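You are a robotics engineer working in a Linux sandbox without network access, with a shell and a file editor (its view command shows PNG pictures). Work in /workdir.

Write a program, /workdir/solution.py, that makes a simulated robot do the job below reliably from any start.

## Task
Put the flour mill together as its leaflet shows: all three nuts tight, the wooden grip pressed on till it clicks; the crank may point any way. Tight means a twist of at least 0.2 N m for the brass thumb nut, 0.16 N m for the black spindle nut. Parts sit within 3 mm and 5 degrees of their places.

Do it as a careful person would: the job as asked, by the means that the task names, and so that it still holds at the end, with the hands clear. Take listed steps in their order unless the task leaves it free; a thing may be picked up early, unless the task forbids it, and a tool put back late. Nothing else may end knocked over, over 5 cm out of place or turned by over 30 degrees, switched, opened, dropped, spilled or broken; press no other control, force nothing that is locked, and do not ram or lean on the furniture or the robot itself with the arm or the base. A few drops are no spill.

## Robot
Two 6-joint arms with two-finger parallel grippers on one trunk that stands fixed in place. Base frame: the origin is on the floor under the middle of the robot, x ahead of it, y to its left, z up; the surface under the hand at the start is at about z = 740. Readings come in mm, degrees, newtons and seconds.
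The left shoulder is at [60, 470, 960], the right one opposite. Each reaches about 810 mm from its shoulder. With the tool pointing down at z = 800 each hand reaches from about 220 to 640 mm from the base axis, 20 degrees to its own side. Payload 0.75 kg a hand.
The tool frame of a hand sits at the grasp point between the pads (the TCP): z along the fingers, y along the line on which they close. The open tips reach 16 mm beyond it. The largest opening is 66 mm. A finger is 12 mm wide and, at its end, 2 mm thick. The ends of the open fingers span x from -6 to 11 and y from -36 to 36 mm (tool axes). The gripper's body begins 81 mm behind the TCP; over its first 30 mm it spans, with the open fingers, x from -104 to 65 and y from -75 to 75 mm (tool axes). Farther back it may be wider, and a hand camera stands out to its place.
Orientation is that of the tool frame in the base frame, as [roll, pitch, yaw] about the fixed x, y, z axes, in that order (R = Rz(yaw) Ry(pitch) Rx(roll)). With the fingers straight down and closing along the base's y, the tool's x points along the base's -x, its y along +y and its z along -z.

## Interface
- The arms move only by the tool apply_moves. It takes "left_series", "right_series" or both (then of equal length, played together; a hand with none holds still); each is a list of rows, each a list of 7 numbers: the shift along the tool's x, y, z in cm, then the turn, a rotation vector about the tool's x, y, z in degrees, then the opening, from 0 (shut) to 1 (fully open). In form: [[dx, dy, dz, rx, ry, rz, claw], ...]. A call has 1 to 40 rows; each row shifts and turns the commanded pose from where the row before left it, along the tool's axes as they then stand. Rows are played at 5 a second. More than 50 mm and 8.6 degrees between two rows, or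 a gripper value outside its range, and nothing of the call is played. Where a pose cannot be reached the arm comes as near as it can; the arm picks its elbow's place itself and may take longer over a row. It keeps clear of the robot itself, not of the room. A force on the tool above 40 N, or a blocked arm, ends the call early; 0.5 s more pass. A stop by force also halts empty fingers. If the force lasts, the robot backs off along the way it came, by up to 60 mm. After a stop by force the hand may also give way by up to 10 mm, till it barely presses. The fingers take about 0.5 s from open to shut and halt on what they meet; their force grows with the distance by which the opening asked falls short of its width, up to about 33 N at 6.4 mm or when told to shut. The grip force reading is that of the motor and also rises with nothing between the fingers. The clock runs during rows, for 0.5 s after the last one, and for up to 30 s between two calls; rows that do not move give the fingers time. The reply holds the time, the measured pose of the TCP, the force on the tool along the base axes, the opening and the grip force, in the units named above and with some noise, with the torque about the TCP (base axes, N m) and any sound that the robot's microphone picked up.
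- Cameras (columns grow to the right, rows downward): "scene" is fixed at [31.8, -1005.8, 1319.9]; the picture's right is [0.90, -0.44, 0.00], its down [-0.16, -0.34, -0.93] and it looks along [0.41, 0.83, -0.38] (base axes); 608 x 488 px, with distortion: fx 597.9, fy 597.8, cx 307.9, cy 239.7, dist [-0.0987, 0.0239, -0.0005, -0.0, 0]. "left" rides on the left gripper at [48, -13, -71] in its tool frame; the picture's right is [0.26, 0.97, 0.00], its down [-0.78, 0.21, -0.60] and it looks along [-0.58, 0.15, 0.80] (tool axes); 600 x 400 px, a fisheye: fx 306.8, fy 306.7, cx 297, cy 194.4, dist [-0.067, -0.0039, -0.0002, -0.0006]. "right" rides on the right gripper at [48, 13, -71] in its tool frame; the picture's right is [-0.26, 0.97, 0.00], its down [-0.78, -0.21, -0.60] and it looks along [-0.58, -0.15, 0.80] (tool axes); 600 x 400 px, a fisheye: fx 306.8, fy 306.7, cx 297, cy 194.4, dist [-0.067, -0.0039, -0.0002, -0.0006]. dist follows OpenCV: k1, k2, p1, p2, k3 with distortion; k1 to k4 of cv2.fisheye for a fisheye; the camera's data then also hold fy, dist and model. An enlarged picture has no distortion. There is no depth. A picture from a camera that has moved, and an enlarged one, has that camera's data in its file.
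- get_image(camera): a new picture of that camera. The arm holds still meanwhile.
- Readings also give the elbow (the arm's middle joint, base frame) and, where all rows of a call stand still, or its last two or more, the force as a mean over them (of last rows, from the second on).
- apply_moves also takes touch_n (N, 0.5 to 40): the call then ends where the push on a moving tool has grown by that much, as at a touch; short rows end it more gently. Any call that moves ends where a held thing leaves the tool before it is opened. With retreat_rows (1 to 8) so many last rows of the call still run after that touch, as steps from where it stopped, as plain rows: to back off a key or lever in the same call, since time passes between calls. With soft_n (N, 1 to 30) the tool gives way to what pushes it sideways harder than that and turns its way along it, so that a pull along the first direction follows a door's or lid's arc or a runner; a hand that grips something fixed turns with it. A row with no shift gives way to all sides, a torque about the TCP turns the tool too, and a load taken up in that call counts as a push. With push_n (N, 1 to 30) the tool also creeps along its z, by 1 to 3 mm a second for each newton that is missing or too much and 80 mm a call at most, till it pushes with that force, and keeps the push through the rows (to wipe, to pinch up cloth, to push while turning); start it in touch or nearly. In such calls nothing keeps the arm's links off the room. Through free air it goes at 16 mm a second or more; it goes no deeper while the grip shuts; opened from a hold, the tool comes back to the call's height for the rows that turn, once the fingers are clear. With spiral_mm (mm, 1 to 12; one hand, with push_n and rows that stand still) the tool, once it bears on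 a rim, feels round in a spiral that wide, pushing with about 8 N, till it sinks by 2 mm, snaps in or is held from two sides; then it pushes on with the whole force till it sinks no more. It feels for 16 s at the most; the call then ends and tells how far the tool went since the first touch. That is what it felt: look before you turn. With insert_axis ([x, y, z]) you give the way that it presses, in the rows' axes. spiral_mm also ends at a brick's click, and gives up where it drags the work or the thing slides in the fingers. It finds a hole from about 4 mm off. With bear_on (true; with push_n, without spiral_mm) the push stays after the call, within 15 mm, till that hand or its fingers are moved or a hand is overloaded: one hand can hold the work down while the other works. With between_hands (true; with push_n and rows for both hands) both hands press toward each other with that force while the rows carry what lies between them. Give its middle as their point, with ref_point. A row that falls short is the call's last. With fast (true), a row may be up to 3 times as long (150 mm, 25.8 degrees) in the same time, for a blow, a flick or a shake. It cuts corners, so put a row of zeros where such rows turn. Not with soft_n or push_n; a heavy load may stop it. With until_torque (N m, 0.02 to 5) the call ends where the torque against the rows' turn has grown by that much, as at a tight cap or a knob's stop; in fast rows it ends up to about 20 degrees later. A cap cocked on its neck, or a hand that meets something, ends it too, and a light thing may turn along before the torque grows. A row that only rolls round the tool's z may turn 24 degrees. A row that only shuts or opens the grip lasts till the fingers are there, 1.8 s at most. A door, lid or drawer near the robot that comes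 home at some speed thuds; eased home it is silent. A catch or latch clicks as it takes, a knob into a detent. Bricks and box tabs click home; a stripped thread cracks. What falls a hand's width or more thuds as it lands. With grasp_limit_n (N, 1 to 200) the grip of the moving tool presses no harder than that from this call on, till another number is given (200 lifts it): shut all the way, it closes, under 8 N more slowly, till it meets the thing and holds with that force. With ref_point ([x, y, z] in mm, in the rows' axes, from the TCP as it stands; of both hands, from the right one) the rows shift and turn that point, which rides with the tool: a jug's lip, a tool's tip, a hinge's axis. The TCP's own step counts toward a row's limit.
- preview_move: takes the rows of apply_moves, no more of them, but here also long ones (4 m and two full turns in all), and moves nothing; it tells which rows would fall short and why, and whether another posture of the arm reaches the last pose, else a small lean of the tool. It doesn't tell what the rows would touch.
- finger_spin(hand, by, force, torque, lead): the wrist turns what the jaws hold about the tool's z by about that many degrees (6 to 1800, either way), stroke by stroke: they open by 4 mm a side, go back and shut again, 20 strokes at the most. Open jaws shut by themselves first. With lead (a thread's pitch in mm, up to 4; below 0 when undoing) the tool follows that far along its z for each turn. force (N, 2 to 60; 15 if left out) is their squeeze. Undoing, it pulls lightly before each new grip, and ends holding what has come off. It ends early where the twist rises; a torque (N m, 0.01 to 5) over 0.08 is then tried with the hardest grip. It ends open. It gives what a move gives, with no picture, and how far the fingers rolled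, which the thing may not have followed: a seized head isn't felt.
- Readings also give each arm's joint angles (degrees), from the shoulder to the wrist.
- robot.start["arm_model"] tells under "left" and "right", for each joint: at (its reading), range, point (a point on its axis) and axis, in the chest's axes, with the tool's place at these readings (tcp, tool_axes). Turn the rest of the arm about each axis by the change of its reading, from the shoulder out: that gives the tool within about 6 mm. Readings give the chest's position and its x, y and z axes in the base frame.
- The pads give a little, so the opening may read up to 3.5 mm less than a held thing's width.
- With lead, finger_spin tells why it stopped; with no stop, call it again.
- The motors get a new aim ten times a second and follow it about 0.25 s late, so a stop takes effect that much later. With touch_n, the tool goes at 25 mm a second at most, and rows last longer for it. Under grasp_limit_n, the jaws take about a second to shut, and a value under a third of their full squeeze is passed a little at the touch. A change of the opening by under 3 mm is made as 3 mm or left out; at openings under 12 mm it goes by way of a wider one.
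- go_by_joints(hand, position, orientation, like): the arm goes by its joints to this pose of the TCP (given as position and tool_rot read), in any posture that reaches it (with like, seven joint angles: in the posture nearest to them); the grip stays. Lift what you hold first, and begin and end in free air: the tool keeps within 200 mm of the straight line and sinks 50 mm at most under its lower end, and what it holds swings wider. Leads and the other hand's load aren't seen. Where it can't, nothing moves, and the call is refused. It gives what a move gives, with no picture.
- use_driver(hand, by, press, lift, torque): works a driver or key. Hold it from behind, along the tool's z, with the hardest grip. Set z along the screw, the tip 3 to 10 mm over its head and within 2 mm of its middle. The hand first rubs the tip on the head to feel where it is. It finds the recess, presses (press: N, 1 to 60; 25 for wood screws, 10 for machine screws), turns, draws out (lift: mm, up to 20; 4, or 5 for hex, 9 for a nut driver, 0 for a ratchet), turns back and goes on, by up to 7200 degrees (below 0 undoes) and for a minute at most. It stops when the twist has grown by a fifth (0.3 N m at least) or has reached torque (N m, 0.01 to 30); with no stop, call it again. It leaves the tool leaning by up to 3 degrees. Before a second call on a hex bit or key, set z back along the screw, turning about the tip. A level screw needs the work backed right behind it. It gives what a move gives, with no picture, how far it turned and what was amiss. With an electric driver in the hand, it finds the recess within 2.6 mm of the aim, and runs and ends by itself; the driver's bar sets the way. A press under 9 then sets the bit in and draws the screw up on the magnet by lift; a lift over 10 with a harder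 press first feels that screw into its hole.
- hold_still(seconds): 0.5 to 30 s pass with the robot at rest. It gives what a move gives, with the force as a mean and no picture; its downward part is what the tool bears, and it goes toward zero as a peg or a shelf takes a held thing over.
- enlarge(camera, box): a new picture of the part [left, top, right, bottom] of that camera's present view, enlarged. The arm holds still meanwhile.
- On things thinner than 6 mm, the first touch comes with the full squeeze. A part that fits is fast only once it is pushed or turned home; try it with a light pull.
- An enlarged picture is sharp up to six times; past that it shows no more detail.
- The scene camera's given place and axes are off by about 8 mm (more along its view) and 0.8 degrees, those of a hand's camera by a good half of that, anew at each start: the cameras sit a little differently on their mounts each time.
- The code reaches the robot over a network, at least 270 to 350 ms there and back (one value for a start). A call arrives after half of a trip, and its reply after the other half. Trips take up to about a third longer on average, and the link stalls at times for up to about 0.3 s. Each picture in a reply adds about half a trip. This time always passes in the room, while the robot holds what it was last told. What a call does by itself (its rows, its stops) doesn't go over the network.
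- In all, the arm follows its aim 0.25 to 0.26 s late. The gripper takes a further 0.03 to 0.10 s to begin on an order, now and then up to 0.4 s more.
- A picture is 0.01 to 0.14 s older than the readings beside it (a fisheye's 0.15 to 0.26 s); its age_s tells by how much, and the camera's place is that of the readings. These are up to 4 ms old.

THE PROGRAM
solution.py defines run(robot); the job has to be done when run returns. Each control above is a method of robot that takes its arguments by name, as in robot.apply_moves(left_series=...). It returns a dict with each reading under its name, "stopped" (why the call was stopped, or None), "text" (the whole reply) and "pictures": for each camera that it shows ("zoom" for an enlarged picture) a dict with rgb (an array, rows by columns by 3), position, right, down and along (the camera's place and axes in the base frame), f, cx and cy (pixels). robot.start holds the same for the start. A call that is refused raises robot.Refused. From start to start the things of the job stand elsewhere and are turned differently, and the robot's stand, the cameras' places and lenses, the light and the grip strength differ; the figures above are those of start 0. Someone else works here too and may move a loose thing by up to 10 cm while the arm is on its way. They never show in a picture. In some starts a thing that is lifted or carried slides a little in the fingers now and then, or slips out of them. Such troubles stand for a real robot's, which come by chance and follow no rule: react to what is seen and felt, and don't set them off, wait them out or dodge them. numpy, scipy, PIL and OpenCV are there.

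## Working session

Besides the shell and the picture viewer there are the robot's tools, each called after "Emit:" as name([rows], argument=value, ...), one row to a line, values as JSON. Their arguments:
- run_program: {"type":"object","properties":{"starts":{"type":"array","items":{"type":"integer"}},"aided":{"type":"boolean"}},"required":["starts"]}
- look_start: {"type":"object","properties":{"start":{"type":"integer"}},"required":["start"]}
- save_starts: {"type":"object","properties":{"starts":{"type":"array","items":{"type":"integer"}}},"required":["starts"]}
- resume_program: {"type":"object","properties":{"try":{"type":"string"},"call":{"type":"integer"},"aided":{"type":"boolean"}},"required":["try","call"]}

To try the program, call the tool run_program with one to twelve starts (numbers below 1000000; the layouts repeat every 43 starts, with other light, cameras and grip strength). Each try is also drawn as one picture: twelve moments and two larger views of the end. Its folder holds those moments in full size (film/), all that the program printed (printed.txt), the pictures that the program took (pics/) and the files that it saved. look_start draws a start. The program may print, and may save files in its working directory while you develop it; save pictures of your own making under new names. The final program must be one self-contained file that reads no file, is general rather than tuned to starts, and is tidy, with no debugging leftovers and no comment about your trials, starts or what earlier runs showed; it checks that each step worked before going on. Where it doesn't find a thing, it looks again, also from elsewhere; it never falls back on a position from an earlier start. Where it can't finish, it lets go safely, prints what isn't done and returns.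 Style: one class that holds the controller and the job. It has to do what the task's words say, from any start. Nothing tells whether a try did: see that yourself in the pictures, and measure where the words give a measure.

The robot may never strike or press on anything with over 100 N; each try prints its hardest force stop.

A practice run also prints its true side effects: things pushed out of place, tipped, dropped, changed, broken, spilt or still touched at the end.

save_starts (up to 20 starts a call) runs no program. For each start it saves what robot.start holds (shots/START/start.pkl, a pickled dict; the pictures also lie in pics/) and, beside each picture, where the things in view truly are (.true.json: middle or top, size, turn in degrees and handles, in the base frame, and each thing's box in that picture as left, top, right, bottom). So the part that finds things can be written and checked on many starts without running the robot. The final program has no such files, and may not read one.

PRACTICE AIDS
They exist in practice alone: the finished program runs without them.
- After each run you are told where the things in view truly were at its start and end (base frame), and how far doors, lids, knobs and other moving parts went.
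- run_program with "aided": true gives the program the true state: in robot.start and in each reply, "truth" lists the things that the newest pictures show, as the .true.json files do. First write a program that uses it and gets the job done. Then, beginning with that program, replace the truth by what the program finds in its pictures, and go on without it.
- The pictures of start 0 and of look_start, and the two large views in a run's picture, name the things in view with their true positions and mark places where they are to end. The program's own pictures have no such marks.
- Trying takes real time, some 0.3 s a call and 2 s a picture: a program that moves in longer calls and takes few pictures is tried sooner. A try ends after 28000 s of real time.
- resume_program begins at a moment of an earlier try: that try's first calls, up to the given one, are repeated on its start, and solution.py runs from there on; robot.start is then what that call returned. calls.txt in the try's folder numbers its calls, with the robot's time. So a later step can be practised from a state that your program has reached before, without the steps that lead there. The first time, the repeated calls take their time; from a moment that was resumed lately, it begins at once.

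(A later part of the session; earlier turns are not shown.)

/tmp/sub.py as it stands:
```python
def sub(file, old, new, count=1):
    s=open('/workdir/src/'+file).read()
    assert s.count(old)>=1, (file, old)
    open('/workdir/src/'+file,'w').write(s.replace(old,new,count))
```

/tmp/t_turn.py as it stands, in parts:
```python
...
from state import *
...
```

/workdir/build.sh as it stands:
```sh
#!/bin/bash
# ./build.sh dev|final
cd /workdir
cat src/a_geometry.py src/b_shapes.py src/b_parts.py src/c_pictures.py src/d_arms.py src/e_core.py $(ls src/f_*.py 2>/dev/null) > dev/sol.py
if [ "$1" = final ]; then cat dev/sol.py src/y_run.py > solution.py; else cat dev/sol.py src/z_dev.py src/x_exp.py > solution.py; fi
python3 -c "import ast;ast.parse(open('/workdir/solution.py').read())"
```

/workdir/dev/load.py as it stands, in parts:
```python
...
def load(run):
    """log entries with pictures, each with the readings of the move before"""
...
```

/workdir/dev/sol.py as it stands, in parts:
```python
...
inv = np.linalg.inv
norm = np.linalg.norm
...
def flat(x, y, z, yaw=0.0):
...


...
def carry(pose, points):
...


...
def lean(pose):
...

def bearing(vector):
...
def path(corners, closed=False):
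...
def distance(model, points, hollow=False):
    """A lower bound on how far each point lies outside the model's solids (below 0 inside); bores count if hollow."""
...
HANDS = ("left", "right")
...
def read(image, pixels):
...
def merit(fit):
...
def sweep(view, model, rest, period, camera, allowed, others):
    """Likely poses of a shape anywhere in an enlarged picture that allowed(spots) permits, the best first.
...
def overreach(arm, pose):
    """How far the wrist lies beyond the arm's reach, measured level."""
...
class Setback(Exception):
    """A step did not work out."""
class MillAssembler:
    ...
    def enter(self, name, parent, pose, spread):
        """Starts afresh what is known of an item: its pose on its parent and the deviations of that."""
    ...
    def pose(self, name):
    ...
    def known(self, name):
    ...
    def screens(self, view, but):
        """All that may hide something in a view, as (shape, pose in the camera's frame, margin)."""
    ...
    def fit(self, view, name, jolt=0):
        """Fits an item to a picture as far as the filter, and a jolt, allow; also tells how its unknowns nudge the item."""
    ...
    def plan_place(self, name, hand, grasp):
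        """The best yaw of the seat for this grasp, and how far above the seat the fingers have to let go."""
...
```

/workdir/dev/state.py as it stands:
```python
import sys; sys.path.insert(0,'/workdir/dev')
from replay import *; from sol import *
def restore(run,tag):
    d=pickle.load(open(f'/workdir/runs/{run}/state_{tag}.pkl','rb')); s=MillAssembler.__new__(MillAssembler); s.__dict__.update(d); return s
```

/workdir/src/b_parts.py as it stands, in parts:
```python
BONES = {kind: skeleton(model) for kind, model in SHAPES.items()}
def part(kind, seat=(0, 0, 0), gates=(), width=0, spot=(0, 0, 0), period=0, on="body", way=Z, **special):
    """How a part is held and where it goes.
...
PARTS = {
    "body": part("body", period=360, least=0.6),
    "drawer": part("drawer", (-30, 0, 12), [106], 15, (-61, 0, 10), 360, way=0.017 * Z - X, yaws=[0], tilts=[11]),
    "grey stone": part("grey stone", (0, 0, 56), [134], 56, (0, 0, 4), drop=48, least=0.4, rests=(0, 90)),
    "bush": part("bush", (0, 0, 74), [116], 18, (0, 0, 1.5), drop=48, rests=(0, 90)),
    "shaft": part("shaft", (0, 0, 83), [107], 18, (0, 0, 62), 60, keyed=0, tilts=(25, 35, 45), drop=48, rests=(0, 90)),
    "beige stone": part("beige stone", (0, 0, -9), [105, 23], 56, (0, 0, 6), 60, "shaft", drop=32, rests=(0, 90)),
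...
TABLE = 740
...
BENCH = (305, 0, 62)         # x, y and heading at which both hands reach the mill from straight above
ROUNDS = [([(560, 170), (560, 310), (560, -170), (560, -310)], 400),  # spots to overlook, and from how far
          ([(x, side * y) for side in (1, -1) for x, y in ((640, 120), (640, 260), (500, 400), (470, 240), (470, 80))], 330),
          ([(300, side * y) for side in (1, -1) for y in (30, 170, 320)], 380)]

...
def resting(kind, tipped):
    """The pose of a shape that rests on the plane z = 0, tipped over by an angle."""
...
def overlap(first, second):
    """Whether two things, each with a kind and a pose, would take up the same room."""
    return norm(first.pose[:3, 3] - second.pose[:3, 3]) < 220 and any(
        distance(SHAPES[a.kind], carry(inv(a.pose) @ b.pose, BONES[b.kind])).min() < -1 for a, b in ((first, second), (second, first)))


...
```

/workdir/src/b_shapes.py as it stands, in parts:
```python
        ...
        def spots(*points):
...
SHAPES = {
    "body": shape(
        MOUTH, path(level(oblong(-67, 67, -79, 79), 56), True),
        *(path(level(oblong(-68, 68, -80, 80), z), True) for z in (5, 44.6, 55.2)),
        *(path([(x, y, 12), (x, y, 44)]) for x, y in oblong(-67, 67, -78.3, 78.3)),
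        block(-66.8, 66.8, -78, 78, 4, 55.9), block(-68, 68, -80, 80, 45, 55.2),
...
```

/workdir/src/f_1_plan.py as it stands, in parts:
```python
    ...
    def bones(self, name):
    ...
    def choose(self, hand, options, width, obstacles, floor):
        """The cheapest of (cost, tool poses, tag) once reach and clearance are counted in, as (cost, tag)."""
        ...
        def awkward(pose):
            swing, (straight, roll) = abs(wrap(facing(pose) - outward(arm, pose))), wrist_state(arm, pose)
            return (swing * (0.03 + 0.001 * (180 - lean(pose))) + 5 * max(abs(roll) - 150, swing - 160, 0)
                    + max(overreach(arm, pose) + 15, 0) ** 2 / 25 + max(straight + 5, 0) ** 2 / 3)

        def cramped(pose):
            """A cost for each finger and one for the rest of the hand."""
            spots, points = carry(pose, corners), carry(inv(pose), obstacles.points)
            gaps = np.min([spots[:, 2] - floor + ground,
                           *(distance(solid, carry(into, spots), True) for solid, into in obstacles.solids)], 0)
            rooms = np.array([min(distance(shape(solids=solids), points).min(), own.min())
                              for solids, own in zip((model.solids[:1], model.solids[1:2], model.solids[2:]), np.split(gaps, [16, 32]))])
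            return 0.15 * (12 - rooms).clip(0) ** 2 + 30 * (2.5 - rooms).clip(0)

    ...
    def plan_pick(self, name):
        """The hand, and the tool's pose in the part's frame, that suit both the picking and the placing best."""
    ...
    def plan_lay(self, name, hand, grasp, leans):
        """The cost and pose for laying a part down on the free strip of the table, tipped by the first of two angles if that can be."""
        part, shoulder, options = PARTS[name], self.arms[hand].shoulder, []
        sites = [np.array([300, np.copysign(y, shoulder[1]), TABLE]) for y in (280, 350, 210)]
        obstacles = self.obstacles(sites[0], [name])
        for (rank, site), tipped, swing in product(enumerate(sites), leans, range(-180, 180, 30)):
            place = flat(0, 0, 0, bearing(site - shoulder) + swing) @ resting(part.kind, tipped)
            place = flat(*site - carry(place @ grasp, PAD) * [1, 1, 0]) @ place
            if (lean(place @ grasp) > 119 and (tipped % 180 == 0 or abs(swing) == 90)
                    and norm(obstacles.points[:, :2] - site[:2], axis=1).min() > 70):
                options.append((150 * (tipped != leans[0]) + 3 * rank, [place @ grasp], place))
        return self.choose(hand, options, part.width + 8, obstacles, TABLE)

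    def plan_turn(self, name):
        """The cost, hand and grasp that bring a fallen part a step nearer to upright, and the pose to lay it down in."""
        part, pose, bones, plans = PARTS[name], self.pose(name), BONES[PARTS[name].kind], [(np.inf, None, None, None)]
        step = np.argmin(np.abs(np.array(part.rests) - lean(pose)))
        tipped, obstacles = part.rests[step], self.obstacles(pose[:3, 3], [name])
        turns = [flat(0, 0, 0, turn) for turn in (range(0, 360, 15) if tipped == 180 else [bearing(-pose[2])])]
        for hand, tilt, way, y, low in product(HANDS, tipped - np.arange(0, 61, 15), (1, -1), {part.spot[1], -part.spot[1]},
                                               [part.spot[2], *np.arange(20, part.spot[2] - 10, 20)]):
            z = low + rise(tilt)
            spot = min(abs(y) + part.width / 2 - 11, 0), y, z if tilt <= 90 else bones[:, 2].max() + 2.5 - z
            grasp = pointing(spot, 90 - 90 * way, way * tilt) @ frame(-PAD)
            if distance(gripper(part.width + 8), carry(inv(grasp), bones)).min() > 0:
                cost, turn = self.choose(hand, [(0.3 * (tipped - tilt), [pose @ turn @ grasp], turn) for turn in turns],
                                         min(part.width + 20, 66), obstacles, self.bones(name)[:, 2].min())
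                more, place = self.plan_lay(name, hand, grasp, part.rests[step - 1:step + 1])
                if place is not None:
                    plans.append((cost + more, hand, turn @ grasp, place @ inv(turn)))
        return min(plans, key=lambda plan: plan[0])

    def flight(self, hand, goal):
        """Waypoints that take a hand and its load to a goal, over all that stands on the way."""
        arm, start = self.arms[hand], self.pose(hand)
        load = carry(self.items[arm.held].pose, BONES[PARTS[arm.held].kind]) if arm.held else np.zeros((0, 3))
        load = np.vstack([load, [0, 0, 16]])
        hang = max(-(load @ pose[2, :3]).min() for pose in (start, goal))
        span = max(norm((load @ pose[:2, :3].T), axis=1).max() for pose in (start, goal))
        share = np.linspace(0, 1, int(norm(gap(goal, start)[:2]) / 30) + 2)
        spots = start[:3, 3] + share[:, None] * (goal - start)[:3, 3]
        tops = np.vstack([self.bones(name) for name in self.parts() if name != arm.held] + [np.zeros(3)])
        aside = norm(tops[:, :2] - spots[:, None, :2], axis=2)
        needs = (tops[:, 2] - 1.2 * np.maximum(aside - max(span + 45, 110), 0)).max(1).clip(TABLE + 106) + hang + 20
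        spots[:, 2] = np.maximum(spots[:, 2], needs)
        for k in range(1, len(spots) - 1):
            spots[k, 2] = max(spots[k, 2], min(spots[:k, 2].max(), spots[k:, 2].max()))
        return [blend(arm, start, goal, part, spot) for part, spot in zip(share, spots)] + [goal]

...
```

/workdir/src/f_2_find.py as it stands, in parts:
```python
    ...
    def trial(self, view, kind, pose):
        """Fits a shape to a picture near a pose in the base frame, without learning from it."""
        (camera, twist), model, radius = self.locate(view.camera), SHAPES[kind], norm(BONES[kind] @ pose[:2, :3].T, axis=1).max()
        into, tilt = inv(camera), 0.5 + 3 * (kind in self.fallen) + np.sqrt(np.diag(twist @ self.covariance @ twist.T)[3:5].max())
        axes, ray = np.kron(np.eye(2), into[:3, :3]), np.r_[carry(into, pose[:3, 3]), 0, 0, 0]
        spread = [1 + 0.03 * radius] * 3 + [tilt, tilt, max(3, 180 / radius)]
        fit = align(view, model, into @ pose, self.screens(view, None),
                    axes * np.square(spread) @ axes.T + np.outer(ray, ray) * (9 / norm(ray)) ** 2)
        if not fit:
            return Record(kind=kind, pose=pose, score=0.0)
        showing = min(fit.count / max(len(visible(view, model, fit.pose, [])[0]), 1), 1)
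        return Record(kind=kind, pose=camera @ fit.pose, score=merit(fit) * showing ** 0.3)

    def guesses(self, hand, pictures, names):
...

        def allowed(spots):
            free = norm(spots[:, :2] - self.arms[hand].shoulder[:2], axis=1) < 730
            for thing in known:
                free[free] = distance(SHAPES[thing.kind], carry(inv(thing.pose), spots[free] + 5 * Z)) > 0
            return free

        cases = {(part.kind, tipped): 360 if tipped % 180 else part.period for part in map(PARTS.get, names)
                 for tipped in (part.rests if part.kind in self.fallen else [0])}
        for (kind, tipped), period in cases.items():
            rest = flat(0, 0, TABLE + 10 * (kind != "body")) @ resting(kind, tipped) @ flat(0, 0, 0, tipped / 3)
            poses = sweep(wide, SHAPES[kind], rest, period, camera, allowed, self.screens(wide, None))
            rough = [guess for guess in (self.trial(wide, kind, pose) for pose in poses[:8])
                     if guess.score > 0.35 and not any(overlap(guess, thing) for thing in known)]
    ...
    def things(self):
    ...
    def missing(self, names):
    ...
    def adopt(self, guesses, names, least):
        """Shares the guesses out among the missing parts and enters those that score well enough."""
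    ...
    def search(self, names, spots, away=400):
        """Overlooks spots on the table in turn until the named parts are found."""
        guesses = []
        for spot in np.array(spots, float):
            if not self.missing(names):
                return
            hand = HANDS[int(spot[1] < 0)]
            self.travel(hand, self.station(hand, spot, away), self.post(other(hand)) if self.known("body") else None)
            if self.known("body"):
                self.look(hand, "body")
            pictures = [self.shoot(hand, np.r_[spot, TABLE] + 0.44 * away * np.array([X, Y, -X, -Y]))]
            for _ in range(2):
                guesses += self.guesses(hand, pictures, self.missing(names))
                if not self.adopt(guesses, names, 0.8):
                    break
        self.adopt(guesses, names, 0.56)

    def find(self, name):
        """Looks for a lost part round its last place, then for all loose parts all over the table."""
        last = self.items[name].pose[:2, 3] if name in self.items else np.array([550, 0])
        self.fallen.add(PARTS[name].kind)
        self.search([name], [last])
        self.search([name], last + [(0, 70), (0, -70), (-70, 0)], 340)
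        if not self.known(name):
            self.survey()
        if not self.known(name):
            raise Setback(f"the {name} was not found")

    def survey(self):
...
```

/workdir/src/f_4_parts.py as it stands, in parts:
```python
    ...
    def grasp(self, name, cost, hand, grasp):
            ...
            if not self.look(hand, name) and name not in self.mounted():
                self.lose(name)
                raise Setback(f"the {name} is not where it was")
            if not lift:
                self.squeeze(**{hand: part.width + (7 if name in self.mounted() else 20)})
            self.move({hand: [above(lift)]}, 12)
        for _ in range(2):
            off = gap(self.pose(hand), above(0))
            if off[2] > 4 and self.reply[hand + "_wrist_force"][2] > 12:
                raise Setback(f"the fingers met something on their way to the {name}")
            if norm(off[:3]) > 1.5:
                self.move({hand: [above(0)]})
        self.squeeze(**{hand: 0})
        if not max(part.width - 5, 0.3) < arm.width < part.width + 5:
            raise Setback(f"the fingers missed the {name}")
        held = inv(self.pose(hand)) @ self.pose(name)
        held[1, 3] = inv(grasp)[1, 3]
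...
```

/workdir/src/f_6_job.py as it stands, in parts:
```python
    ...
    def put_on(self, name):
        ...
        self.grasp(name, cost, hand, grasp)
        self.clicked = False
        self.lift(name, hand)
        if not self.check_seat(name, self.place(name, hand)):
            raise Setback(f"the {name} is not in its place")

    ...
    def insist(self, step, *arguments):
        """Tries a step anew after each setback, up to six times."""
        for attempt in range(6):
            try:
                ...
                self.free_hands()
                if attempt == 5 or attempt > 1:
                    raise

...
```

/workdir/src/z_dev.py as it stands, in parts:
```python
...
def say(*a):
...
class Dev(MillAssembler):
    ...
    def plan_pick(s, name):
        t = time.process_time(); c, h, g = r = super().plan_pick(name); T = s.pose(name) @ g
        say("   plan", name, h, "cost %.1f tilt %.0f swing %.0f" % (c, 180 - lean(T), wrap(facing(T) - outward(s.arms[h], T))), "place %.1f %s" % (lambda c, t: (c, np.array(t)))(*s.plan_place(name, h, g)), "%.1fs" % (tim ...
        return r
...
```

```bash
cd /workdir && python3 - <<'E'
import sys; sys.path.insert(0,'/tmp')
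from sub import sub
# overlap, rounds
sub('b_parts.py','''    return norm(first.pose[:3, 3] - second.pose[:3, 3]) < 220 and any(
        distance(SHAPES[a.kind], carry(inv(a.pose) @ b.pose, BONES[b.kind])).min() < -1 for a, b in ((first, second), (second, first)))
''','''    apart = norm((first.pose - second.pose)[:3, 3] * [1, 1, 0.5])
    return apart < 15 or apart < 220 and any(
        distance(SHAPES[a.kind], carry(inv(a.pose) @ b.pose, BONES[b.kind])).min() < -3.5 for a, b in ((first, second), (second, first)))


def clearance(things, points):
    """How far each point lies outside all of these things."""
    return np.min([np.inf + points[:, 0], *(distance(SHAPES[thing.kind], carry(inv(thing.pose), points)) for thing in things)], 0)


def hovering(kind, pose, things):
    """How far a shape would float over the boards and things that could bear it, or be sunk in the table."""
    points = carry(pose, BONES[kind])
    low = points[:, 2].min() - TABLE
    return max(-low, min(low - 10, clearance(things, points).min()))
''')
sub('b_parts.py','''for y in (30, 170, 320)], 380)]''','''for y in (30, 170, 320)], 380),
          ([(x, side * 540) for side in (1, -1) for x in (330, 560)], 400)]''')
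sub('b_parts.py','''tilts=(25, 35, 45), drop=48, rests=(0, 90)),''','''tilts=(25, 35, 45), drop=48, least=0.42, rests=(0, 90)),''')
sub('b_parts.py','''ROUNDS = [''','''SITES = [(320, 280), (320, 360), (320, 200), (440, 520)]  # free spots on the table, to the left and likewise to the right
PLATFORM = (170, 857)        # front and top of the robot's own stand
ROUNDS = [''')
# planning
sub('f_1_plan.py','''                    + max(overreach(arm, pose) + 15, 0) ** 2 / 25 + max(straight + 5, 0) ** 2 / 3)''',
'''                    + max(overreach(arm, pose) + 15, 0) ** 2 / 25 + max(straight + 5, 0) ** 2 / 3
                    + 3 * max(-np.sign(arm.shoulder[1]) * pose[1, 3] - 90, 0))''')
sub('f_1_plan.py','''            gaps = np.min([spots[:, 2] - floor + ground,
''','''            gaps = np.min([spots[:, 2] - floor + ground, (spots[:, ::2] - PLATFORM).max(1) + 2,
''')
sub('f_1_plan.py','''        sites = [np.array([300, np.copysign(y, shoulder[1]), TABLE]) for y in (280, 350, 210)]''',
'''        sites = [np.array([x, np.copysign(y, shoulder[1]), TABLE]) for x, y in SITES]''')
sub('f_1_plan.py','''.max(1).clip(TABLE + 106) + hang + 20''','''.max(1).clip(lowest) + hang + 20''')
sub('f_1_plan.py','''        aside = norm(tops[:, :2] - spots[:, None, :2], axis=2)
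''','''        aside, lowest = norm(tops[:, :2] - spots[:, None, :2], axis=2), TABLE + (45 if arm.held else 106)
''')
# finding
sub('f_2_find.py','''        return Record(kind=kind, pose=camera @ fit.pose, score=merit(fit) * showing ** 0.3)
''','''        afloat = max(hovering(kind, camera @ fit.pose, self.things()) - 8, 0) if kind in self.fallen else 0
        return Record(kind=kind, pose=camera @ fit.pose, score=merit(fit) * showing ** 0.3 - 0.015 * afloat)
''')
sub('f_2_find.py','''        def allowed(spots):
            free = norm(spots[:, :2] - self.arms[hand].shoulder[:2], axis=1) < 730
            for thing in known:
                free[free] = distance(SHAPES[thing.kind], carry(inv(thing.pose), spots[free] + 5 * Z)) > 0
            return free

        cases = {(part.kind, tipped): 360 if tipped % 180 else part.period for part in map(PARTS.get, names)
                 for tipped in (part.rests if part.kind in self.fallen else [0])}
        for (kind, tipped), period in cases.items():
            rest = flat(0, 0, TABLE + 10 * (kind != "body")) @ resting(kind, tipped) @ flat(0, 0, 0, tipped / 3)
            poses = sweep(wide, SHAPES[kind], rest, period, camera, allowed, self.screens(wide, None))
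''','''        def free(spots):
            near = norm(spots[:, :2] - self.arms[hand].shoulder[:2], axis=1) < 730
            return near & (clearance(known, spots * [1, 1, 0] + (TABLE + 15) * Z) > 0)

        def perched(spots):
            return clearance(known, spots * [1, 1, 0] + (TABLE + 30) * Z) < -14

        cases = {(part.kind, *case): 360 if case[0] % 180 else part.period for part in map(PARTS.get, names)
                 for case in (product(part.rests, (10, 50)) if part.kind in self.fallen else [(0, 10 * (part.kind != "body"))])}
        for (kind, tipped, height), period in cases.items():
            rest = flat(0, 0, TABLE + height) @ resting(kind, tipped) @ flat(0, 0, 0, tipped / 3)
            poses = sweep(wide, SHAPES[kind], rest, period, camera, perched if height > 10 else free, self.screens(wide, None))
''')
sub('f_2_find.py','''        """Overlooks spots on the table in turn until the named parts are found."""
        guesses = []
        for spot in np.array(spots, float):
            if not self.missing(names):
                return
''','''        """Overlooks spots on the table in turn until the named parts are found; gives all the guesses made."""
        guesses = []
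        for spot in np.array(spots, float):
            if not self.missing(names):
                break
''')
sub('f_2_find.py','''        self.adopt(guesses, names, 0.56)
''','''        self.adopt(guesses, names, 0.56)
        return guesses
''')
sub('f_2_find.py','''        self.search([name], [last])
        self.search([name], last + [(0, 70), (0, -70), (-70, 0)], 340)
        if not self.known(name):
            self.survey()
''','''        guesses = self.search([name], [last]) + self.search([name], last + [(0, 70), (0, -70), (-70, 0)], 340)
        if not self.known(name):
            self.survey()
            self.adopt(guesses, [name], 0.45)
''')
sub('f_4_parts.py','''            if off[2] > 4 and self.reply[hand + "_wrist_force"][2] > 12:
                raise Setback(f"the fingers met something on their way to the {name}")
            if norm(off[:3]) > 1.5:
''','''            touching = self.reply[hand + "_wrist_force"][2] > 12
            if touching and off[2] > 4:
                raise Setback(f"the fingers met something on their way to the {name}")
            if norm(off[:3]) > 1.5 and not touching:
''')
sub('f_6_job.py','''        self.clicked = False
''','''        self.clicked = False
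        if PARTS[name].kind in ("shaft", "pillar"):  # these would not go back onto their pegs
            self.places[name] = self.plan_lay(name, hand, grasp, [0])[1]
''')
sub('f_6_job.py','''up to six times."""
        for attempt in range(6):''','''up to eight times."""
        for attempt in range(8):''')
sub('f_6_job.py','if attempt == 5 or attempt > 1:','if attempt == 7 or attempt > 4:')
E
./build.sh dev; timeout 500 python3 /tmp/t_turn.py
```

```text
shaft ['l c198 90->0 tool 30->60 1.1s'] pick 16
shaft ['l c360 90->90 tool 0->0 1.0s', 'l c18 90->0 tool 30->60 1.0s'] pick 14
shaft ['l c365 90->90 tool 0->0 1.0s', 'l c18 90->0 tool 30->60 1.0s'] pick 16
shaft ['l c123 90->0 tool 30->60 1.0s'] pick 16
pillar 1 ['r c19 90->0 tool 30->60 1.0s'] pick 4
pillar 1 ['r c532 90->0 tool 30->60 1.0s'] pick 4
pillar 1 ['r c573 90->90 tool 0->0 1.0s', 'r c15 90->0 tool 30->60 1.0s'] pick 4
pillar 1 ['r c313 90->0 tool 30->60 1.0s'] pick 4
grip ['r c32 85->0 tool 45->40 0.4s'] pick 0
grip ['r c33 85->0 tool 30->55 0.4s'] pick 0
grip ['r c25 85->0 tool 30->55 0.4s'] pick 0
grip ['r c19 85->0 tool 45->40 0.4s'] pick 0
thumb nut 1 ['r c153 90->90 tool 0->0 0.5s', 'r c34 90->0 tool 45->45 0.6s'] pick 0
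thumb nut 1 ['r c27 180->90 tool 45->45 0.5s', 'r c34 90->0 tool 45->45 0.5s'] pick 0
thumb nut 1 ['r c31 90->0 tool 45->45 0.5s'] pick 0
thumb nut 1 ['r c27 180->90 tool 45->45 0.5s', 'r c34 90->0 tool 45->45 0.5s'] pick 0
spindle nut ['r c37 90->0 tool 45->45 0.5s'] pick 0
spindle nut ['r c22 180->90 tool 45->45 0.5s', 'r c32 90->0 tool 45->45 0.5s'] pick 0
spindle nut ['r c19 90->0 tool 45->45 0.5s'] pick 0
spindle nut ['r c23 180->90 tool 45->45 0.5s', 'r c32 90->0 tool 45->45 0.5s'] pick 0
bush ['l c36 90->0 tool 45->45 0.5s'] pick 18
bush ['l c39 90->0 tool 45->45 0.5s'] pick 18
bush ['l c40 90->0 tool 45->45 0.5s'] pick 18
bush ['l c24 90->0 tool 45->45 0.5s'] pick 18
grey stone ['l c155 90->90 tool 0->0 0.5s', 'l c23 90->0 tool 45->45 0.5s'] pick 20
grey stone ['l c32 90->0 tool 45->45 0.5s'] pick 20
grey stone ['l c153 90->90 tool 0->0 0.6s', 'l c23 90->0 tool 45->45 0.5s'] pick 20
grey stone ['l c16 90->0 tool 45->45 0.6s'] pick 20
casing ['l c366 90->0 tool 60->30 0.2s'] pick 31
casing ['l c22 180->90 tool 45->45 0.6s', 'l c58 90->0 tool 60->30 0.2s'] pick 31
casing ['l c589 90->0 tool 60->30 0.2s'] pick 31
casing ['l c22 180->90 tool 45->45 0.6s', 'l c58 90->0 tool 60->30 0.2s'] pick 31
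```

```bash
cd /workdir && python3 - <<'E'
import sys; sys.path.insert(0,'/tmp')
from sub import sub
sub('f_1_plan.py','''        turns = [flat(0, 0, 0, turn) for turn in (range(0, 360, 15) if tipped == 180 else [bearing(-pose[2])])]
        for hand, tilt, way, y, low in product(HANDS, tipped - np.arange(0, 61, 15), (1, -1), {part.spot[1], -part.spot[1]},
                                               [part.spot[2], *np.arange(20, part.spot[2] - 10, 20)]):
''','''        turns = ([(flat(0, 0, 0, turn), 0) for turn in range(0, 360, 15)] if tipped == 180 else
                 [(flat(0, 0, 0, bearing(-pose[2]) + roll), abs(roll)) for roll in (0, -12, 12, -25, 25)])
        for hand, tilt, way, y, low in product(HANDS, np.arange(tipped - 60, min(tipped + 46, 181), 15), (1, -1),
                                               {part.spot[1], -part.spot[1]}, [part.spot[2], *np.arange(20, part.spot[2] - 10, 20)]):
''')
sub('f_1_plan.py','''                cost, turn = self.choose(hand, [(0.3 * (tipped - tilt), [pose @ turn @ grasp], turn) for turn in turns],
                                         min(part.width + 20, 66), obstacles, self.bones(name)[:, 2].min())
                more, place = self.plan_lay(name, hand, grasp, part.rests[step - 1:step + 1])
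                if place is not None:
                    plans.append((cost + more, hand, turn @ grasp, place @ inv(turn)))
''','''                tools = [(0.3 * abs(tipped - tilt) + 2 * roll, flat(0, 0, 0.2 * roll) @ pose @ turn @ grasp, turn) for turn, roll in turns]
                cost, (tool, turn) = self.choose(hand, [(cost, [tool], (tool, turn)) for cost, tool, turn in tools],
                                                 min(part.width + 20, 66), obstacles, self.bones(name)[:, 2].min())
                if cost < min(plan[0] for plan in plans):
                    more, place = self.plan_lay(name, hand, grasp, part.rests[step - 1:step + 1])
                    if place is not None:
                        plans.append((cost + more, hand, inv(pose) @ tool, place @ inv(turn)))
''')
E
./build.sh dev; cat > /tmp/t_turn.py <<'E'
import sys,time; sys.path.insert(0,'/workdir/dev')
from state import *
rng=np.random.default_rng(0)
for name,n in [('shaft',10),('pillar 1',10),('grip',3),('thumb nut 1',4),('bush',2),('casing',2)]:
    for trial in range(n):
        s=restore('039_start0','drawer'); s.fallen={PARTS[name].kind}
        for k in list(PARTS)[2:list(PARTS).index(name)]: s.items[k].lost=True
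        part=PARTS[name]; tipped=part.rests[-1 if trial%2 else 1]
        for _ in range(50):
            xy=s.pose(name)[:2,3]+rng.uniform(-60,20,2)*[1,np.sign(s.pose(name)[1,3])]
            T=flat(*xy,750,rng.uniform(0,360))@resting(part.kind,tipped)@flat(0,0,0,rng.uniform(0,360))
            if clearance([t for t in s.things() if t.kind!=part.kind],carry(T,BONES[part.kind])).min()>0: break
        s.enter(name,None,T,[1]*6)
        out=[]
        for k in range(5):
            if lean(s.pose(name))<40: break
            t=time.time(); c,h,g,p=s.plan_turn(name)
            if h is None: out.append('none'); break
            out.append('%s c%.0f o%.0f %.0f->%.0f tool %.0f->%.0f %.1fs'%(h[0],c,overreach(s.arms[h],s.pose(name)@g),lean(s.pose(name)),lean(p),180-lean(s.pose(name)@g),180-lean(p@g),time.time()-t))
            s.enter(name,None,p,[1]*6)
        print(name,xy.round(),out,'pick %.0f'%s.plan_pick(name)[0],flush=True)
E
timeout 500 python3 /tmp/t_turn.py
```

```text
shaft [657. 152.] ['l c200 o-1 90->90 tool 45->45 0.7s', 'l c14 o-204 90->0 tool 30->60 0.9s'] pick 16
shaft [671. 203.] ['l c76 o2 90->0 tool 32->60 0.4s'] pick 14
shaft [650. 205.] ['l c184 o1 90->90 tool 15->15 0.6s', 'l c15 o-240 90->0 tool 30->60 0.6s'] pick 16
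shaft [675. 133.] ['l c224 o2 90->90 tool 29->15 0.6s', 'l c15 o-240 90->0 tool 30->60 0.6s'] pick 15
shaft [675. 173.] ['l c38 o9 90->0 tool 30->60 0.4s'] pick 14
shaft [608. 140.] ['l c66 o-11 90->0 tool 38->60 0.5s'] pick 14
shaft [655. 161.] ['l c170 o-12 90->90 tool 30->30 0.5s', 'l c15 o-248 90->0 tool 30->60 0.6s'] pick 16
shaft [661. 182.] ['l c128 o17 90->0 tool 38->60 0.5s'] pick 16
shaft [652. 156.] ['l c62 o17 90->0 tool 45->45 0.3s'] pick 16
shaft [637. 201.] ['l c115 o21 90->0 tool 30->60 0.4s'] pick 15
pillar 1 [ 692. -129.] ['r c246 o51 90->0 tool 38->60 0.6s'] pick 4
pillar 1 [ 658. -188.] ['r c360 o-15 90->90 tool 25->0 0.8s', 'r c15 o-236 90->0 tool 30->60 1.0s'] pick 4
pillar 1 [ 682. -164.] ['r c19 o-7 90->0 tool 30->60 0.4s'] pick 4
pillar 1 [ 655. -183.] ['r c146 o-30 90->0 tool 32->60 0.7s'] pick 4
pillar 1 [ 660. -143.] ['r c235 o5 90->90 tool 25->0 0.7s', 'r c15 o-236 90->0 tool 30->60 1.0s'] pick 4
pillar 1 [ 679. -126.] ['r c84 o-9 90->0 tool 38->60 0.5s'] pick 4
pillar 1 [ 696. -130.] ['r c317 o37 90->90 tool 25->0 0.7s', 'r c15 o-236 90->0 tool 30->60 1.0s'] pick 4
pillar 1 [ 642. -144.] ['r c207 o1 90->90 tool 32->30 0.6s', 'r c15 o-228 90->0 tool 30->60 1.1s'] pick 4
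pillar 1 [ 686. -169.] ['r c227 o3 90->90 tool 29->15 0.7s', 'r c15 o-228 90->0 tool 30->60 1.1s'] pick 4
pillar 1 [ 687. -174.] ['r c194 o-8 90->90 tool 45->45 0.8s', 'r c15 o-191 90->0 tool 30->60 1.0s'] pick 4
grip [ 425. -298.] ['r c21 o-133 85->0 tool 45->40 0.4s'] pick 0
grip [ 413. -323.] ['r c18 o-49 85->0 tool 45->40 0.3s'] pick 0
grip [ 414. -317.] ['r c19 o-52 85->0 tool 45->40 0.3s'] pick 0
thumb nut 1 [ 518. -261.] ['r c84 o-50 90->0 tool 46->45 0.5s'] pick 0
thumb nut 1 [ 472. -285.] ['r c36 o-266 180->90 tool 45->45 0.4s', 'r c34 o-233 90->0 tool 45->45 0.7s'] pick 0
thumb nut 1 [ 504. -276.] ['r c37 o-44 90->0 tool 45->45 0.4s'] pick 0
thumb nut 1 [ 513. -292.] ['r c36 o-82 180->90 tool 45->45 0.4s', 'r c34 o-233 90->0 tool 45->45 0.7s'] pick 0
bush [496. 291.] ['l c153 o-119 90->90 tool 0->0 0.4s', 'l c32 o-235 90->0 tool 45->45 0.3s'] pick 18
bush [524. 353.] ['l c153 o-112 90->90 tool 0->0 0.4s', 'l c32 o-235 90->0 tool 45->45 0.3s'] pick 18
casing [571. 163.] ['l c177 o-32 90->90 tool 45->45 0.1s', 'l c52 o-185 90->0 tool 61->30 0.1s'] pick 31
casing [559. 157.] ['l c22 o-127 180->90 tool 45->45 0.3s', 'l c51 o-185 90->0 tool 61->30 0.1s'] pick 31
```

```bash
cd /workdir && cp src/x_exp.py src/x_drop.txt && cp src/x_full.txt src/x_exp.py && cat > build.sh <<'E'
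#!/bin/bash
# ./build.sh dev|final
cd /workdir
cat src/a_geometry.py src/b_shapes.py src/b_parts.py src/c_pictures.py src/d_arms.py src/e_core.py $(ls src/f_*.py 2>/dev/null) > dev/sol.py
if [ "$1" = final ]; then cat dev/sol.py src/y_run.py | grep -v '^ *say(' | sed 's/ or attempt > 4:/:/; s/except Setback as setback:/except Setback:/' > solution.py
else cat dev/sol.py src/z_dev.py src/x_exp.py > solution.py; fi
python3 -c "import ast;ast.parse(open('/workdir/solution.py').read())"
E
./build.sh final && grep -c "say(" solution.py; wc solution.py; ./build.sh dev
cat > /tmp/t_plan.py <<'E'
import sys,time; sys.path.insert(0,'/workdir/dev')
from state import *
names=list(PARTS)
for prev,name in zip(['body']+names[1:],names[1:]):
    s=restore('039_start0',prev.replace(' ','')); s.fallen=set()
    t=time.time(); c,h,g=s.plan_pick(name); print(name,h,'%.0f'%c,'tilt %.0f'%(180-lean(s.pose(name)@g)),s.plan_place(name,h,g), '%.1fs'%(time.time()-t),flush=True)
    if PARTS[name].kind in('shaft','pillar'): c,p=s.plan_lay(name,h,g,[0]); print('   lay',round(c),p[:3,3].round())
E
timeout 300 python3 /tmp/t_plan.py; grep "   plan " runs/039_start0/log.txt | cut -c1-100
```

```text
0
 1731 11424 91351 solution.py
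drawer right 17 tilt 11 (np.float64(11.527883065760605), (np.int64(0), 0)) 0.0s
grey stone left 20 tilt 0 (np.float64(20.12926791507835), (np.int64(250), 48)) 6.7s
bush left 18 tilt 0 (np.float64(18.25377884289406), (np.int64(250), 32)) 5.6s
shaft left 19 tilt 35 (np.float64(4.80651175734187), (np.int64(230), 0)) 1.9s
   lay 2 [320. 280. 740.]
beige stone left 13 tilt 0 (np.float64(13.107828294636084), (np.int64(120), 28)) 1.1s
casing left 40 tilt 55 (np.float64(18.327081531292016), (np.int64(200), 16)) 3.0s
hopper left 1 tilt 0 (np.float64(0.002485372797394265), (np.int64(230), 0)) 0.1s
pillar 1 right 25 tilt 35 (np.float64(12.838049848460388), (np.int64(0), 24)) 3.2s
   lay 3 [ 320. -280.  740.]
pillar 2 right 22 tilt 25 (np.float64(13.397838524452311), (np.int64(340), 24)) 6.0s
   lay 2 [ 320. -280.  740.]
bridge right 18 tilt 15 (np.float64(5.807168005021673), (np.int64(180), 0)) 0.1s
thumb nut 1 right 21 tilt 0 (np.float64(21.193301854061698), (np.int64(330), 0)) 0.4s
thumb nut 2 right 21 tilt 0 (np.float64(20.67509271074519), (np.int64(320), 0)) 0.4s
crank right 3 tilt 0 (np.float64(1.1050108373710212), (np.int64(60), 0)) 0.0s
spindle nut right 12 tilt 0 (np.float64(12.292407446882278), (np.int64(260), 0)) 0.4s
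grip right 0 tilt 0 (np.float64(0.15974419623073466), (np.int64(0), 0)) 0.1s
   plan drawer right cost 14.6 tilt 11 swing -40 place 9.1 [0 0] 0.0s
   plan grey stone left cost 20.3 tilt 0 swing 4 place 20.1 [250  48] 6.3s
   plan bush left cost 15.1 tilt 0 swing 2 place 15.0 [250  32] 4.0s
   plan shaft left cost 16.4 tilt 35 swing 24 place 2.6 [230   0] 0.7s
   plan beige stone left cost 13.1 tilt 0 swing 1 place 13.1 [120  28] 0.9s
   plan casing left cost 39.2 tilt 55 swing 30 place 17.5 [250  16] 2.8s
   plan hopper left cost 0.8 tilt 0 swing 21 place 0.0 [230   0] 0.1s
   plan pillar 1 right cost 23.8 tilt 35 swing 3 place 11.4 [ 0 24] 2.8s
   plan pillar 2 right cost 20.5 tilt 25 swing 2 place 11.6 [340  24] 5.3s
   plan bridge right cost 17.4 tilt 15 swing 67 place 5.2 [180   0] 0.1s
   plan thumb nut 1 right cost 10.8 tilt 0 swing -2 place 10.7 [330   0] 0.4s
   plan thumb nut 2 right cost 10.5 tilt 0 swing -0 place 10.5 [320   0] 0.4s
   plan crank right cost 2.9 tilt 0 swing 68 place 0.9 [60  0] 0.0s
   plan spindle nut right cost 7.4 tilt 0 swing -1 place 7.3 [260   0] 0.4s
   plan grip right cost 0.2 tilt 0 swing 3 place 0.1 [0 0] 0.1s
```

Emit:
run_program(starts=[7,8,9,10,11,12], aided=true)

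```text
start 7: the program ran to its end; ended at 1816 s after 923 calls; force stops 0; side effects: none; picture: runs/042_start7/film.png
truly, at the start (base frame, mm): red mill body middle [536.0, 41.0, 835.0], turned -105.0 degrees; flour drawer middle [500.0, -155.0, 767.0], turned -90.0 degrees; grey millstone middle [450.0, 210.0, 759.0], turned -90.0 degrees; brass bush middle [530.0, 340.0, 754.0], turned -90.0 degrees; drive shaft middle [665.0, 195.0, 798.0], turned -90.0 degrees; beige millstone middle [450.0, 320.0, 760.0], turned -90.0 degrees; wooden stone casing middle [560.0, 208.0, 771.0], turned -90.0 degrees; copper hopper middle [637.0, 322.0, 770.0], turned -90.0 degrees; black pillar middle [677.0, -180.0, 791.0], turned -90.0 degrees; black pillar middle [677.0, -280.0, 791.0], turned -90.0 degrees; red bridge bar middle [620.0, -230.0, 762.0], turned -90.0 degrees; mill crank middle [558.0, -278.0, 765.0], turned -90.0 degrees; brass thumb nut middle [500.0, -235.0, 757.0], turned -90.0 degrees; brass thumb nut middle [500.0, -305.0, 757.0], turned -90.0 degrees; black spindle nut middle [440.0, -235.0, 758.0], turned -90.0 degrees; wooden crank grip middle [440.0, -305.0, 770.0], turned -90.0 degrees
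truly, at the end (base frame, mm): red mill body middle [302.0, 1.0, 835.0], turned -31.0 degrees; flour drawer middle [283.0, -30.0, 768.0], turned -31.0 degrees; grey millstone middle [302.0, 2.0, 804.0], turned -118.0 degrees; brass bush middle [302.0, 2.0, 817.0], turned -169.0 degrees; drive shaft middle [303.0, 1.0, 870.0], turned -163.0 degrees; wooden stone casing middle [302.0, 1.0, 816.0], turned -105.0 degrees; copper hopper middle [303.0, 1.0, 854.0], turned -165.0 degrees; black pillar middle [248.0, 34.0, 836.0], turned -137.0 degrees; black pillar middle [357.0, -31.0, 836.0], turned -58.0 degrees; red bridge bar middle [302.0, 2.0, 881.0], turned -31.0 degrees; mill crank middle [294.0, -35.0, 919.0], turned -103.0 degrees; brass thumb nut middle [357.0, -31.0, 892.0], turned -84.0 degrees; brass thumb nut middle [247.0, 34.0, 892.0], turned -46.0 degrees; black spindle nut middle [302.0, 1.0, 927.0], turned -173.0 degrees; wooden crank grip middle [286.0, -74.0, 933.0], turned -57.0 degrees; crank board middle [555.0, -230.0, 752.0], turned -90.0 degrees
all done

start 8: the program ran to its end; ended at 1882 s after 920 calls; force stops 0; side effects: none; picture: runs/042_start8/film.png
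truly, at the start (base frame, mm): red mill body middle [563.0, 20.0, 835.0], turned -66.0 degrees; flour drawer middle [500.0, -155.0, 767.0], turned -90.0 degrees; grey millstone middle [435.0, 194.0, 759.0], turned -89.0 degrees; brass bush middle [512.0, 325.0, 754.0], turned -89.0 degrees; drive shaft middle [650.0, 183.0, 798.0], turned -89.0 degrees; beige millstone middle [433.0, 304.0, 760.0], turned -89.0 degrees; wooden stone casing middle [545.0, 194.0, 771.0], turned -89.0 degrees; copper hopper middle [620.0, 309.0, 770.0], turned -89.0 degrees; black pillar middle [677.0, -180.0, 791.0], turned -90.0 degrees; black pillar middle [677.0, -280.0, 791.0], turned -90.0 degrees; red bridge bar middle [620.0, -230.0, 762.0], turned -90.0 degrees; mill crank middle [558.0, -278.0, 765.0], turned -90.0 degrees; brass thumb nut middle [500.0, -235.0, 757.0], turned -90.0 degrees; brass thumb nut middle [500.0, -305.0, 757.0], turned -90.0 degrees; black spindle nut middle [440.0, -235.0, 758.0], turned -90.0 degrees; wooden crank grip middle [440.0, -305.0, 770.0], turned -90.0 degrees
truly, at the end (base frame, mm): red mill body middle [301.0, 0.0, 835.0], turned -27.0 degrees; flour drawer middle [283.0, -33.0, 768.0], turned -27.0 degrees; grey millstone middle [301.0, -1.0, 804.0], turned -123.0 degrees; drive shaft middle [301.0, 0.0, 870.0], turned -159.0 degrees; beige millstone middle [301.0, 0.0, 823.0], turned -98.0 degrees; wooden stone casing middle [301.0, -1.0, 816.0], turned -88.0 degrees; copper hopper middle [302.0, -1.0, 854.0], turned -143.0 degrees; black pillar middle [244.0, 29.0, 836.0], turned -130.0 degrees; black pillar middle [358.0, -29.0, 836.0], turned -60.0 degrees; red bridge bar middle [301.0, 0.0, 881.0], turned -27.0 degrees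; mill crank middle [295.0, -36.0, 919.0], turned -100.0 degrees; brass thumb nut middle [358.0, -29.0, 892.0], turned 10.0 degrees; brass thumb nut middle [243.0, 28.0, 892.0], turned -71.0 degrees; black spindle nut middle [301.0, 0.0, 927.0], turned -129.0 degrees; wooden crank grip middle [288.0, -76.0, 933.0], turned -56.0 degrees; millstone board middle [538.0, 256.0, 752.0], turned -89.0 degrees
all done

start 9: the program ran to its end; ended at 1696 s after 782 calls; force stops 0; side effects: none; picture: runs/042_start9/film.png
truly, at the start (base frame, mm): red mill body middle [515.0, 0.0, 835.0], turned -79.0 degrees; flour drawer middle [500.0, -155.0, 767.0], turned -90.0 degrees; grey millstone middle [452.0, 197.0, 759.0], turned -92.0 degrees; brass bush middle [536.0, 325.0, 754.0], turned -92.0 degrees; drive shaft middle [666.0, 176.0, 798.0], turned -92.0 degrees; beige millstone middle [455.0, 307.0, 760.0], turned -92.0 degrees; wooden stone casing middle [562.0, 192.0, 771.0], turned -92.0 degrees; copper hopper middle [642.0, 304.0, 770.0], turned -92.0 degrees; black pillar middle [677.0, -180.0, 791.0], turned -90.0 degrees; black pillar middle [677.0, -280.0, 791.0], turned -90.0 degrees; red bridge bar middle [620.0, -230.0, 762.0], turned -90.0 degrees; mill crank middle [558.0, -278.0, 765.0], turned -90.0 degrees; brass thumb nut middle [500.0, -235.0, 757.0], turned -90.0 degrees; brass thumb nut middle [500.0, -305.0, 757.0], turned -90.0 degrees; black spindle nut middle [440.0, -235.0, 758.0], turned -90.0 degrees; wooden crank grip middle [440.0, -305.0, 770.0], turned -90.0 degrees
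truly, at the end (base frame, mm): red mill body middle [301.0, -33.0, 835.0], turned 4.0 degrees; flour drawer middle [304.0, -72.0, 768.0], turned 4.0 degrees; grey millstone middle [301.0, -34.0, 804.0], turned -88.0 degrees; brass bush middle [302.0, -33.0, 817.0], turned -114.0 degrees; drive shaft middle [301.0, -33.0, 870.0], turned -121.0 degrees; beige millstone middle [301.0, -33.0, 823.0], turned -66.0 degrees; wooden stone casing middle [301.0, -34.0, 816.0], turned -115.0 degrees; copper hopper middle [301.0, -35.0, 854.0], turned -131.0 degrees; black pillar middle [238.0, -39.0, 836.0], turned -111.0 degrees; black pillar middle [365.0, -28.0, 836.0], turned -23.0 degrees; red bridge bar middle [301.0, -33.0, 881.0], turned -176.0 degrees; mill crank middle [558.0, -279.0, 765.0], turned -90.0 degrees; brass thumb nut middle [238.0, -38.0, 892.0], turned -36.0 degrees; brass thumb nut middle [365.0, -28.0, 896.0], turned -149.0 degrees; black spindle nut middle [440.0, -235.0, 758.0], turned -90.0 degrees; wooden crank grip middle [440.0, -305.0, 770.0], turned -90.0 degrees
<run_path>.Setback: the thumb nut 2 is not where it was

start 10: the program ran to its end; ended at 1890 s after 945 calls; force stops 0; side effects: none; picture: runs/042_start10/film.png
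truly, at the start (base frame, mm): red mill body middle [547.0, 35.0, 835.0], turned -106.0 degrees; flour drawer middle [500.0, -155.0, 767.0], turned -90.0 degrees; grey millstone middle [455.0, 206.0, 759.0], turned -88.0 degrees; brass bush middle [531.0, 339.0, 754.0], turned -88.0 degrees; drive shaft middle [670.0, 199.0, 798.0], turned -88.0 degrees; beige millstone middle [451.0, 316.0, 760.0], turned -88.0 degrees; wooden stone casing middle [565.0, 208.0, 771.0], turned -88.0 degrees; copper hopper middle [638.0, 325.0, 770.0], turned -88.0 degrees; black pillar middle [677.0, -180.0, 791.0], turned -90.0 degrees; black pillar middle [677.0, -280.0, 791.0], turned -90.0 degrees; red bridge bar middle [620.0, -230.0, 762.0], turned -90.0 degrees; mill crank middle [558.0, -278.0, 765.0], turned -90.0 degrees; brass thumb nut middle [500.0, -235.0, 757.0], turned -90.0 degrees; brass thumb nut middle [500.0, -305.0, 757.0], turned -90.0 degrees; black spindle nut middle [440.0, -235.0, 758.0], turned -90.0 degrees; wooden crank grip middle [440.0, -305.0, 770.0], turned -90.0 degrees
truly, at the end (base frame, mm): red mill body middle [295.0, 1.0, 835.0], turned -29.0 degrees; flour drawer middle [275.0, -33.0, 768.0], turned -29.0 degrees; grey millstone middle [295.0, 1.0, 804.0], turned -111.0 degrees; drive shaft middle [296.0, 1.0, 870.0], turned -167.0 degrees; beige millstone middle [296.0, 2.0, 823.0], turned -101.0 degrees; wooden stone casing middle [296.0, 2.0, 816.0], turned -90.0 degrees; copper hopper middle [296.0, 1.0, 854.0], turned -112.0 degrees; black pillar middle [351.0, -30.0, 836.0], turned -66.0 degrees; black pillar middle [239.0, 33.0, 836.0], turned -37.0 degrees; red bridge bar middle [295.0, 2.0, 881.0], turned -29.0 degrees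; mill crank middle [285.0, -34.0, 919.0], turned -108.0 degrees; brass thumb nut middle [351.0, -30.0, 892.0], turned -39.0 degrees; brass thumb nut middle [239.0, 32.0, 892.0], turned 38.0 degrees; black spindle nut middle [295.0, 1.0, 927.0], turned -46.0 degrees; wooden crank grip middle [272.0, -72.0, 933.0], turned -55.0 degrees
all done

start 11: the program ran to its end; ended at 831 s after 381 calls; force stops 3, the hardest at 54 N; side effects: none; picture: runs/042_start11/film.png
truly, at the start (base frame, mm): red mill body middle [511.0, 7.0, 835.0], turned -98.0 degrees; flour drawer middle [500.0, -155.0, 767.0], turned -90.0 degrees; grey millstone middle [450.0, 210.0, 759.0], turned -90.0 degrees; brass bush middle [530.0, 340.0, 754.0], turned -90.0 degrees; drive shaft middle [665.0, 195.0, 798.0], turned -90.0 degrees; beige millstone middle [450.0, 320.0, 760.0], turned -90.0 degrees; wooden stone casing middle [560.0, 208.0, 771.0], turned -90.0 degrees; copper hopper middle [637.0, 322.0, 770.0], turned -90.0 degrees; black pillar middle [677.0, -180.0, 791.0], turned -90.0 degrees; black pillar middle [677.0, -280.0, 791.0], turned -90.0 degrees; red bridge bar middle [620.0, -230.0, 762.0], turned -90.0 degrees; mill crank middle [558.0, -278.0, 765.0], turned -90.0 degrees; brass thumb nut middle [500.0, -235.0, 757.0], turned -90.0 degrees; brass thumb nut middle [500.0, -305.0, 757.0], turned -90.0 degrees; black spindle nut middle [440.0, -235.0, 758.0], turned -90.0 degrees; wooden crank grip middle [440.0, -305.0, 770.0], turned -90.0 degrees
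truly, at the end (base frame, mm): red mill body middle [289.0, -6.0, 835.0], turned -25.0 degrees; flour drawer middle [272.0, -42.0, 768.0], turned -25.0 degrees; grey millstone middle [288.0, -6.0, 804.0], turned -117.0 degrees; brass bush middle [288.0, -6.0, 817.0], turned -147.0 degrees; drive shaft middle [289.0, -6.0, 870.0], turned -156.0 degrees; beige millstone middle [289.0, -6.0, 823.0], turned -96.0 degrees; wooden stone casing middle [560.0, 208.0, 771.0], turned -90.0 degrees; copper hopper middle [637.0, 322.0, 770.0], turned -90.0 degrees; black pillar middle [677.0, -180.0, 791.0], turned -90.0 degrees; black pillar middle [677.0, -280.0, 791.0], turned -90.0 degrees; red bridge bar middle [620.0, -230.0, 762.0], turned -90.0 degrees; mill crank middle [558.0, -278.0, 765.0], turned -90.0 degrees; brass thumb nut middle [500.0, -235.0, 757.0], turned -90.0 degrees; brass thumb nut middle [500.0, -305.0, 757.0], turned -90.0 degrees; black spindle nut middle [440.0, -235.0, 758.0], turned -90.0 degrees; wooden crank grip middle [440.0, -305.0, 770.0], turned -90.0 degrees
<run_path>.Setback: the beige stone cannot be taken where it is

start 12: the program ran to its end; ended at 2033 s after 1027 calls; force stops 0; side effects: none; picture: runs/042_start12/film.png
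truly, at the start (base frame, mm): red mill body middle [583.0, 24.0, 835.0], turned -80.0 degrees; flour drawer middle [500.0, -155.0, 767.0], turned -90.0 degrees; grey millstone middle [421.0, 215.0, 759.0], turned -93.0 degrees; brass bush middle [507.0, 341.0, 754.0], turned -93.0 degrees; drive shaft middle [635.0, 189.0, 798.0], turned -93.0 degrees; beige millstone middle [426.0, 324.0, 760.0], turned -93.0 degrees; wooden stone casing middle [531.0, 207.0, 771.0], turned -93.0 degrees; copper hopper middle [613.0, 318.0, 770.0], turned -93.0 degrees; black pillar middle [677.0, -180.0, 791.0], turned -90.0 degrees; black pillar middle [677.0, -280.0, 791.0], turned -90.0 degrees; red bridge bar middle [620.0, -230.0, 762.0], turned -90.0 degrees; mill crank middle [558.0, -278.0, 765.0], turned -90.0 degrees; brass thumb nut middle [500.0, -235.0, 757.0], turned -90.0 degrees; brass thumb nut middle [500.0, -305.0, 757.0], turned -90.0 degrees; black spindle nut middle [440.0, -235.0, 758.0], turned -90.0 degrees; wooden crank grip middle [440.0, -305.0, 770.0], turned -90.0 degrees
truly, at the end (base frame, mm): red mill body middle [295.0, -3.0, 835.0], turned -35.0 degrees; flour drawer middle [273.0, -32.0, 768.0], turned -35.0 degrees; grey millstone middle [294.0, -3.0, 804.0], turned -124.0 degrees; brass bush middle [294.0, -3.0, 817.0], turned -154.0 degrees; drive shaft middle [295.0, -3.0, 870.0], turned -171.0 degrees; beige millstone middle [295.0, -4.0, 823.0], turned -107.0 degrees; wooden stone casing middle [295.0, -3.0, 816.0], turned -132.0 degrees; copper hopper middle [295.0, -3.0, 854.0], turned -150.0 degrees; black pillar middle [242.0, 35.0, 836.0], turned -47.0 degrees; black pillar middle [347.0, -40.0, 836.0], turned 42.0 degrees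; red bridge bar middle [294.0, -2.0, 881.0], turned -36.0 degrees; mill crank middle [309.0, 31.0, 919.0], turned 67.0 degrees; brass thumb nut middle [347.0, -40.0, 892.0], turned -38.0 degrees; brass thumb nut middle [242.0, 34.0, 892.0], turned 11.0 degrees; black spindle nut middle [295.0, -3.0, 927.0], turned 163.0 degrees; wooden crank grip middle [324.0, 68.0, 933.0], turned -76.0 degrees
all done
```

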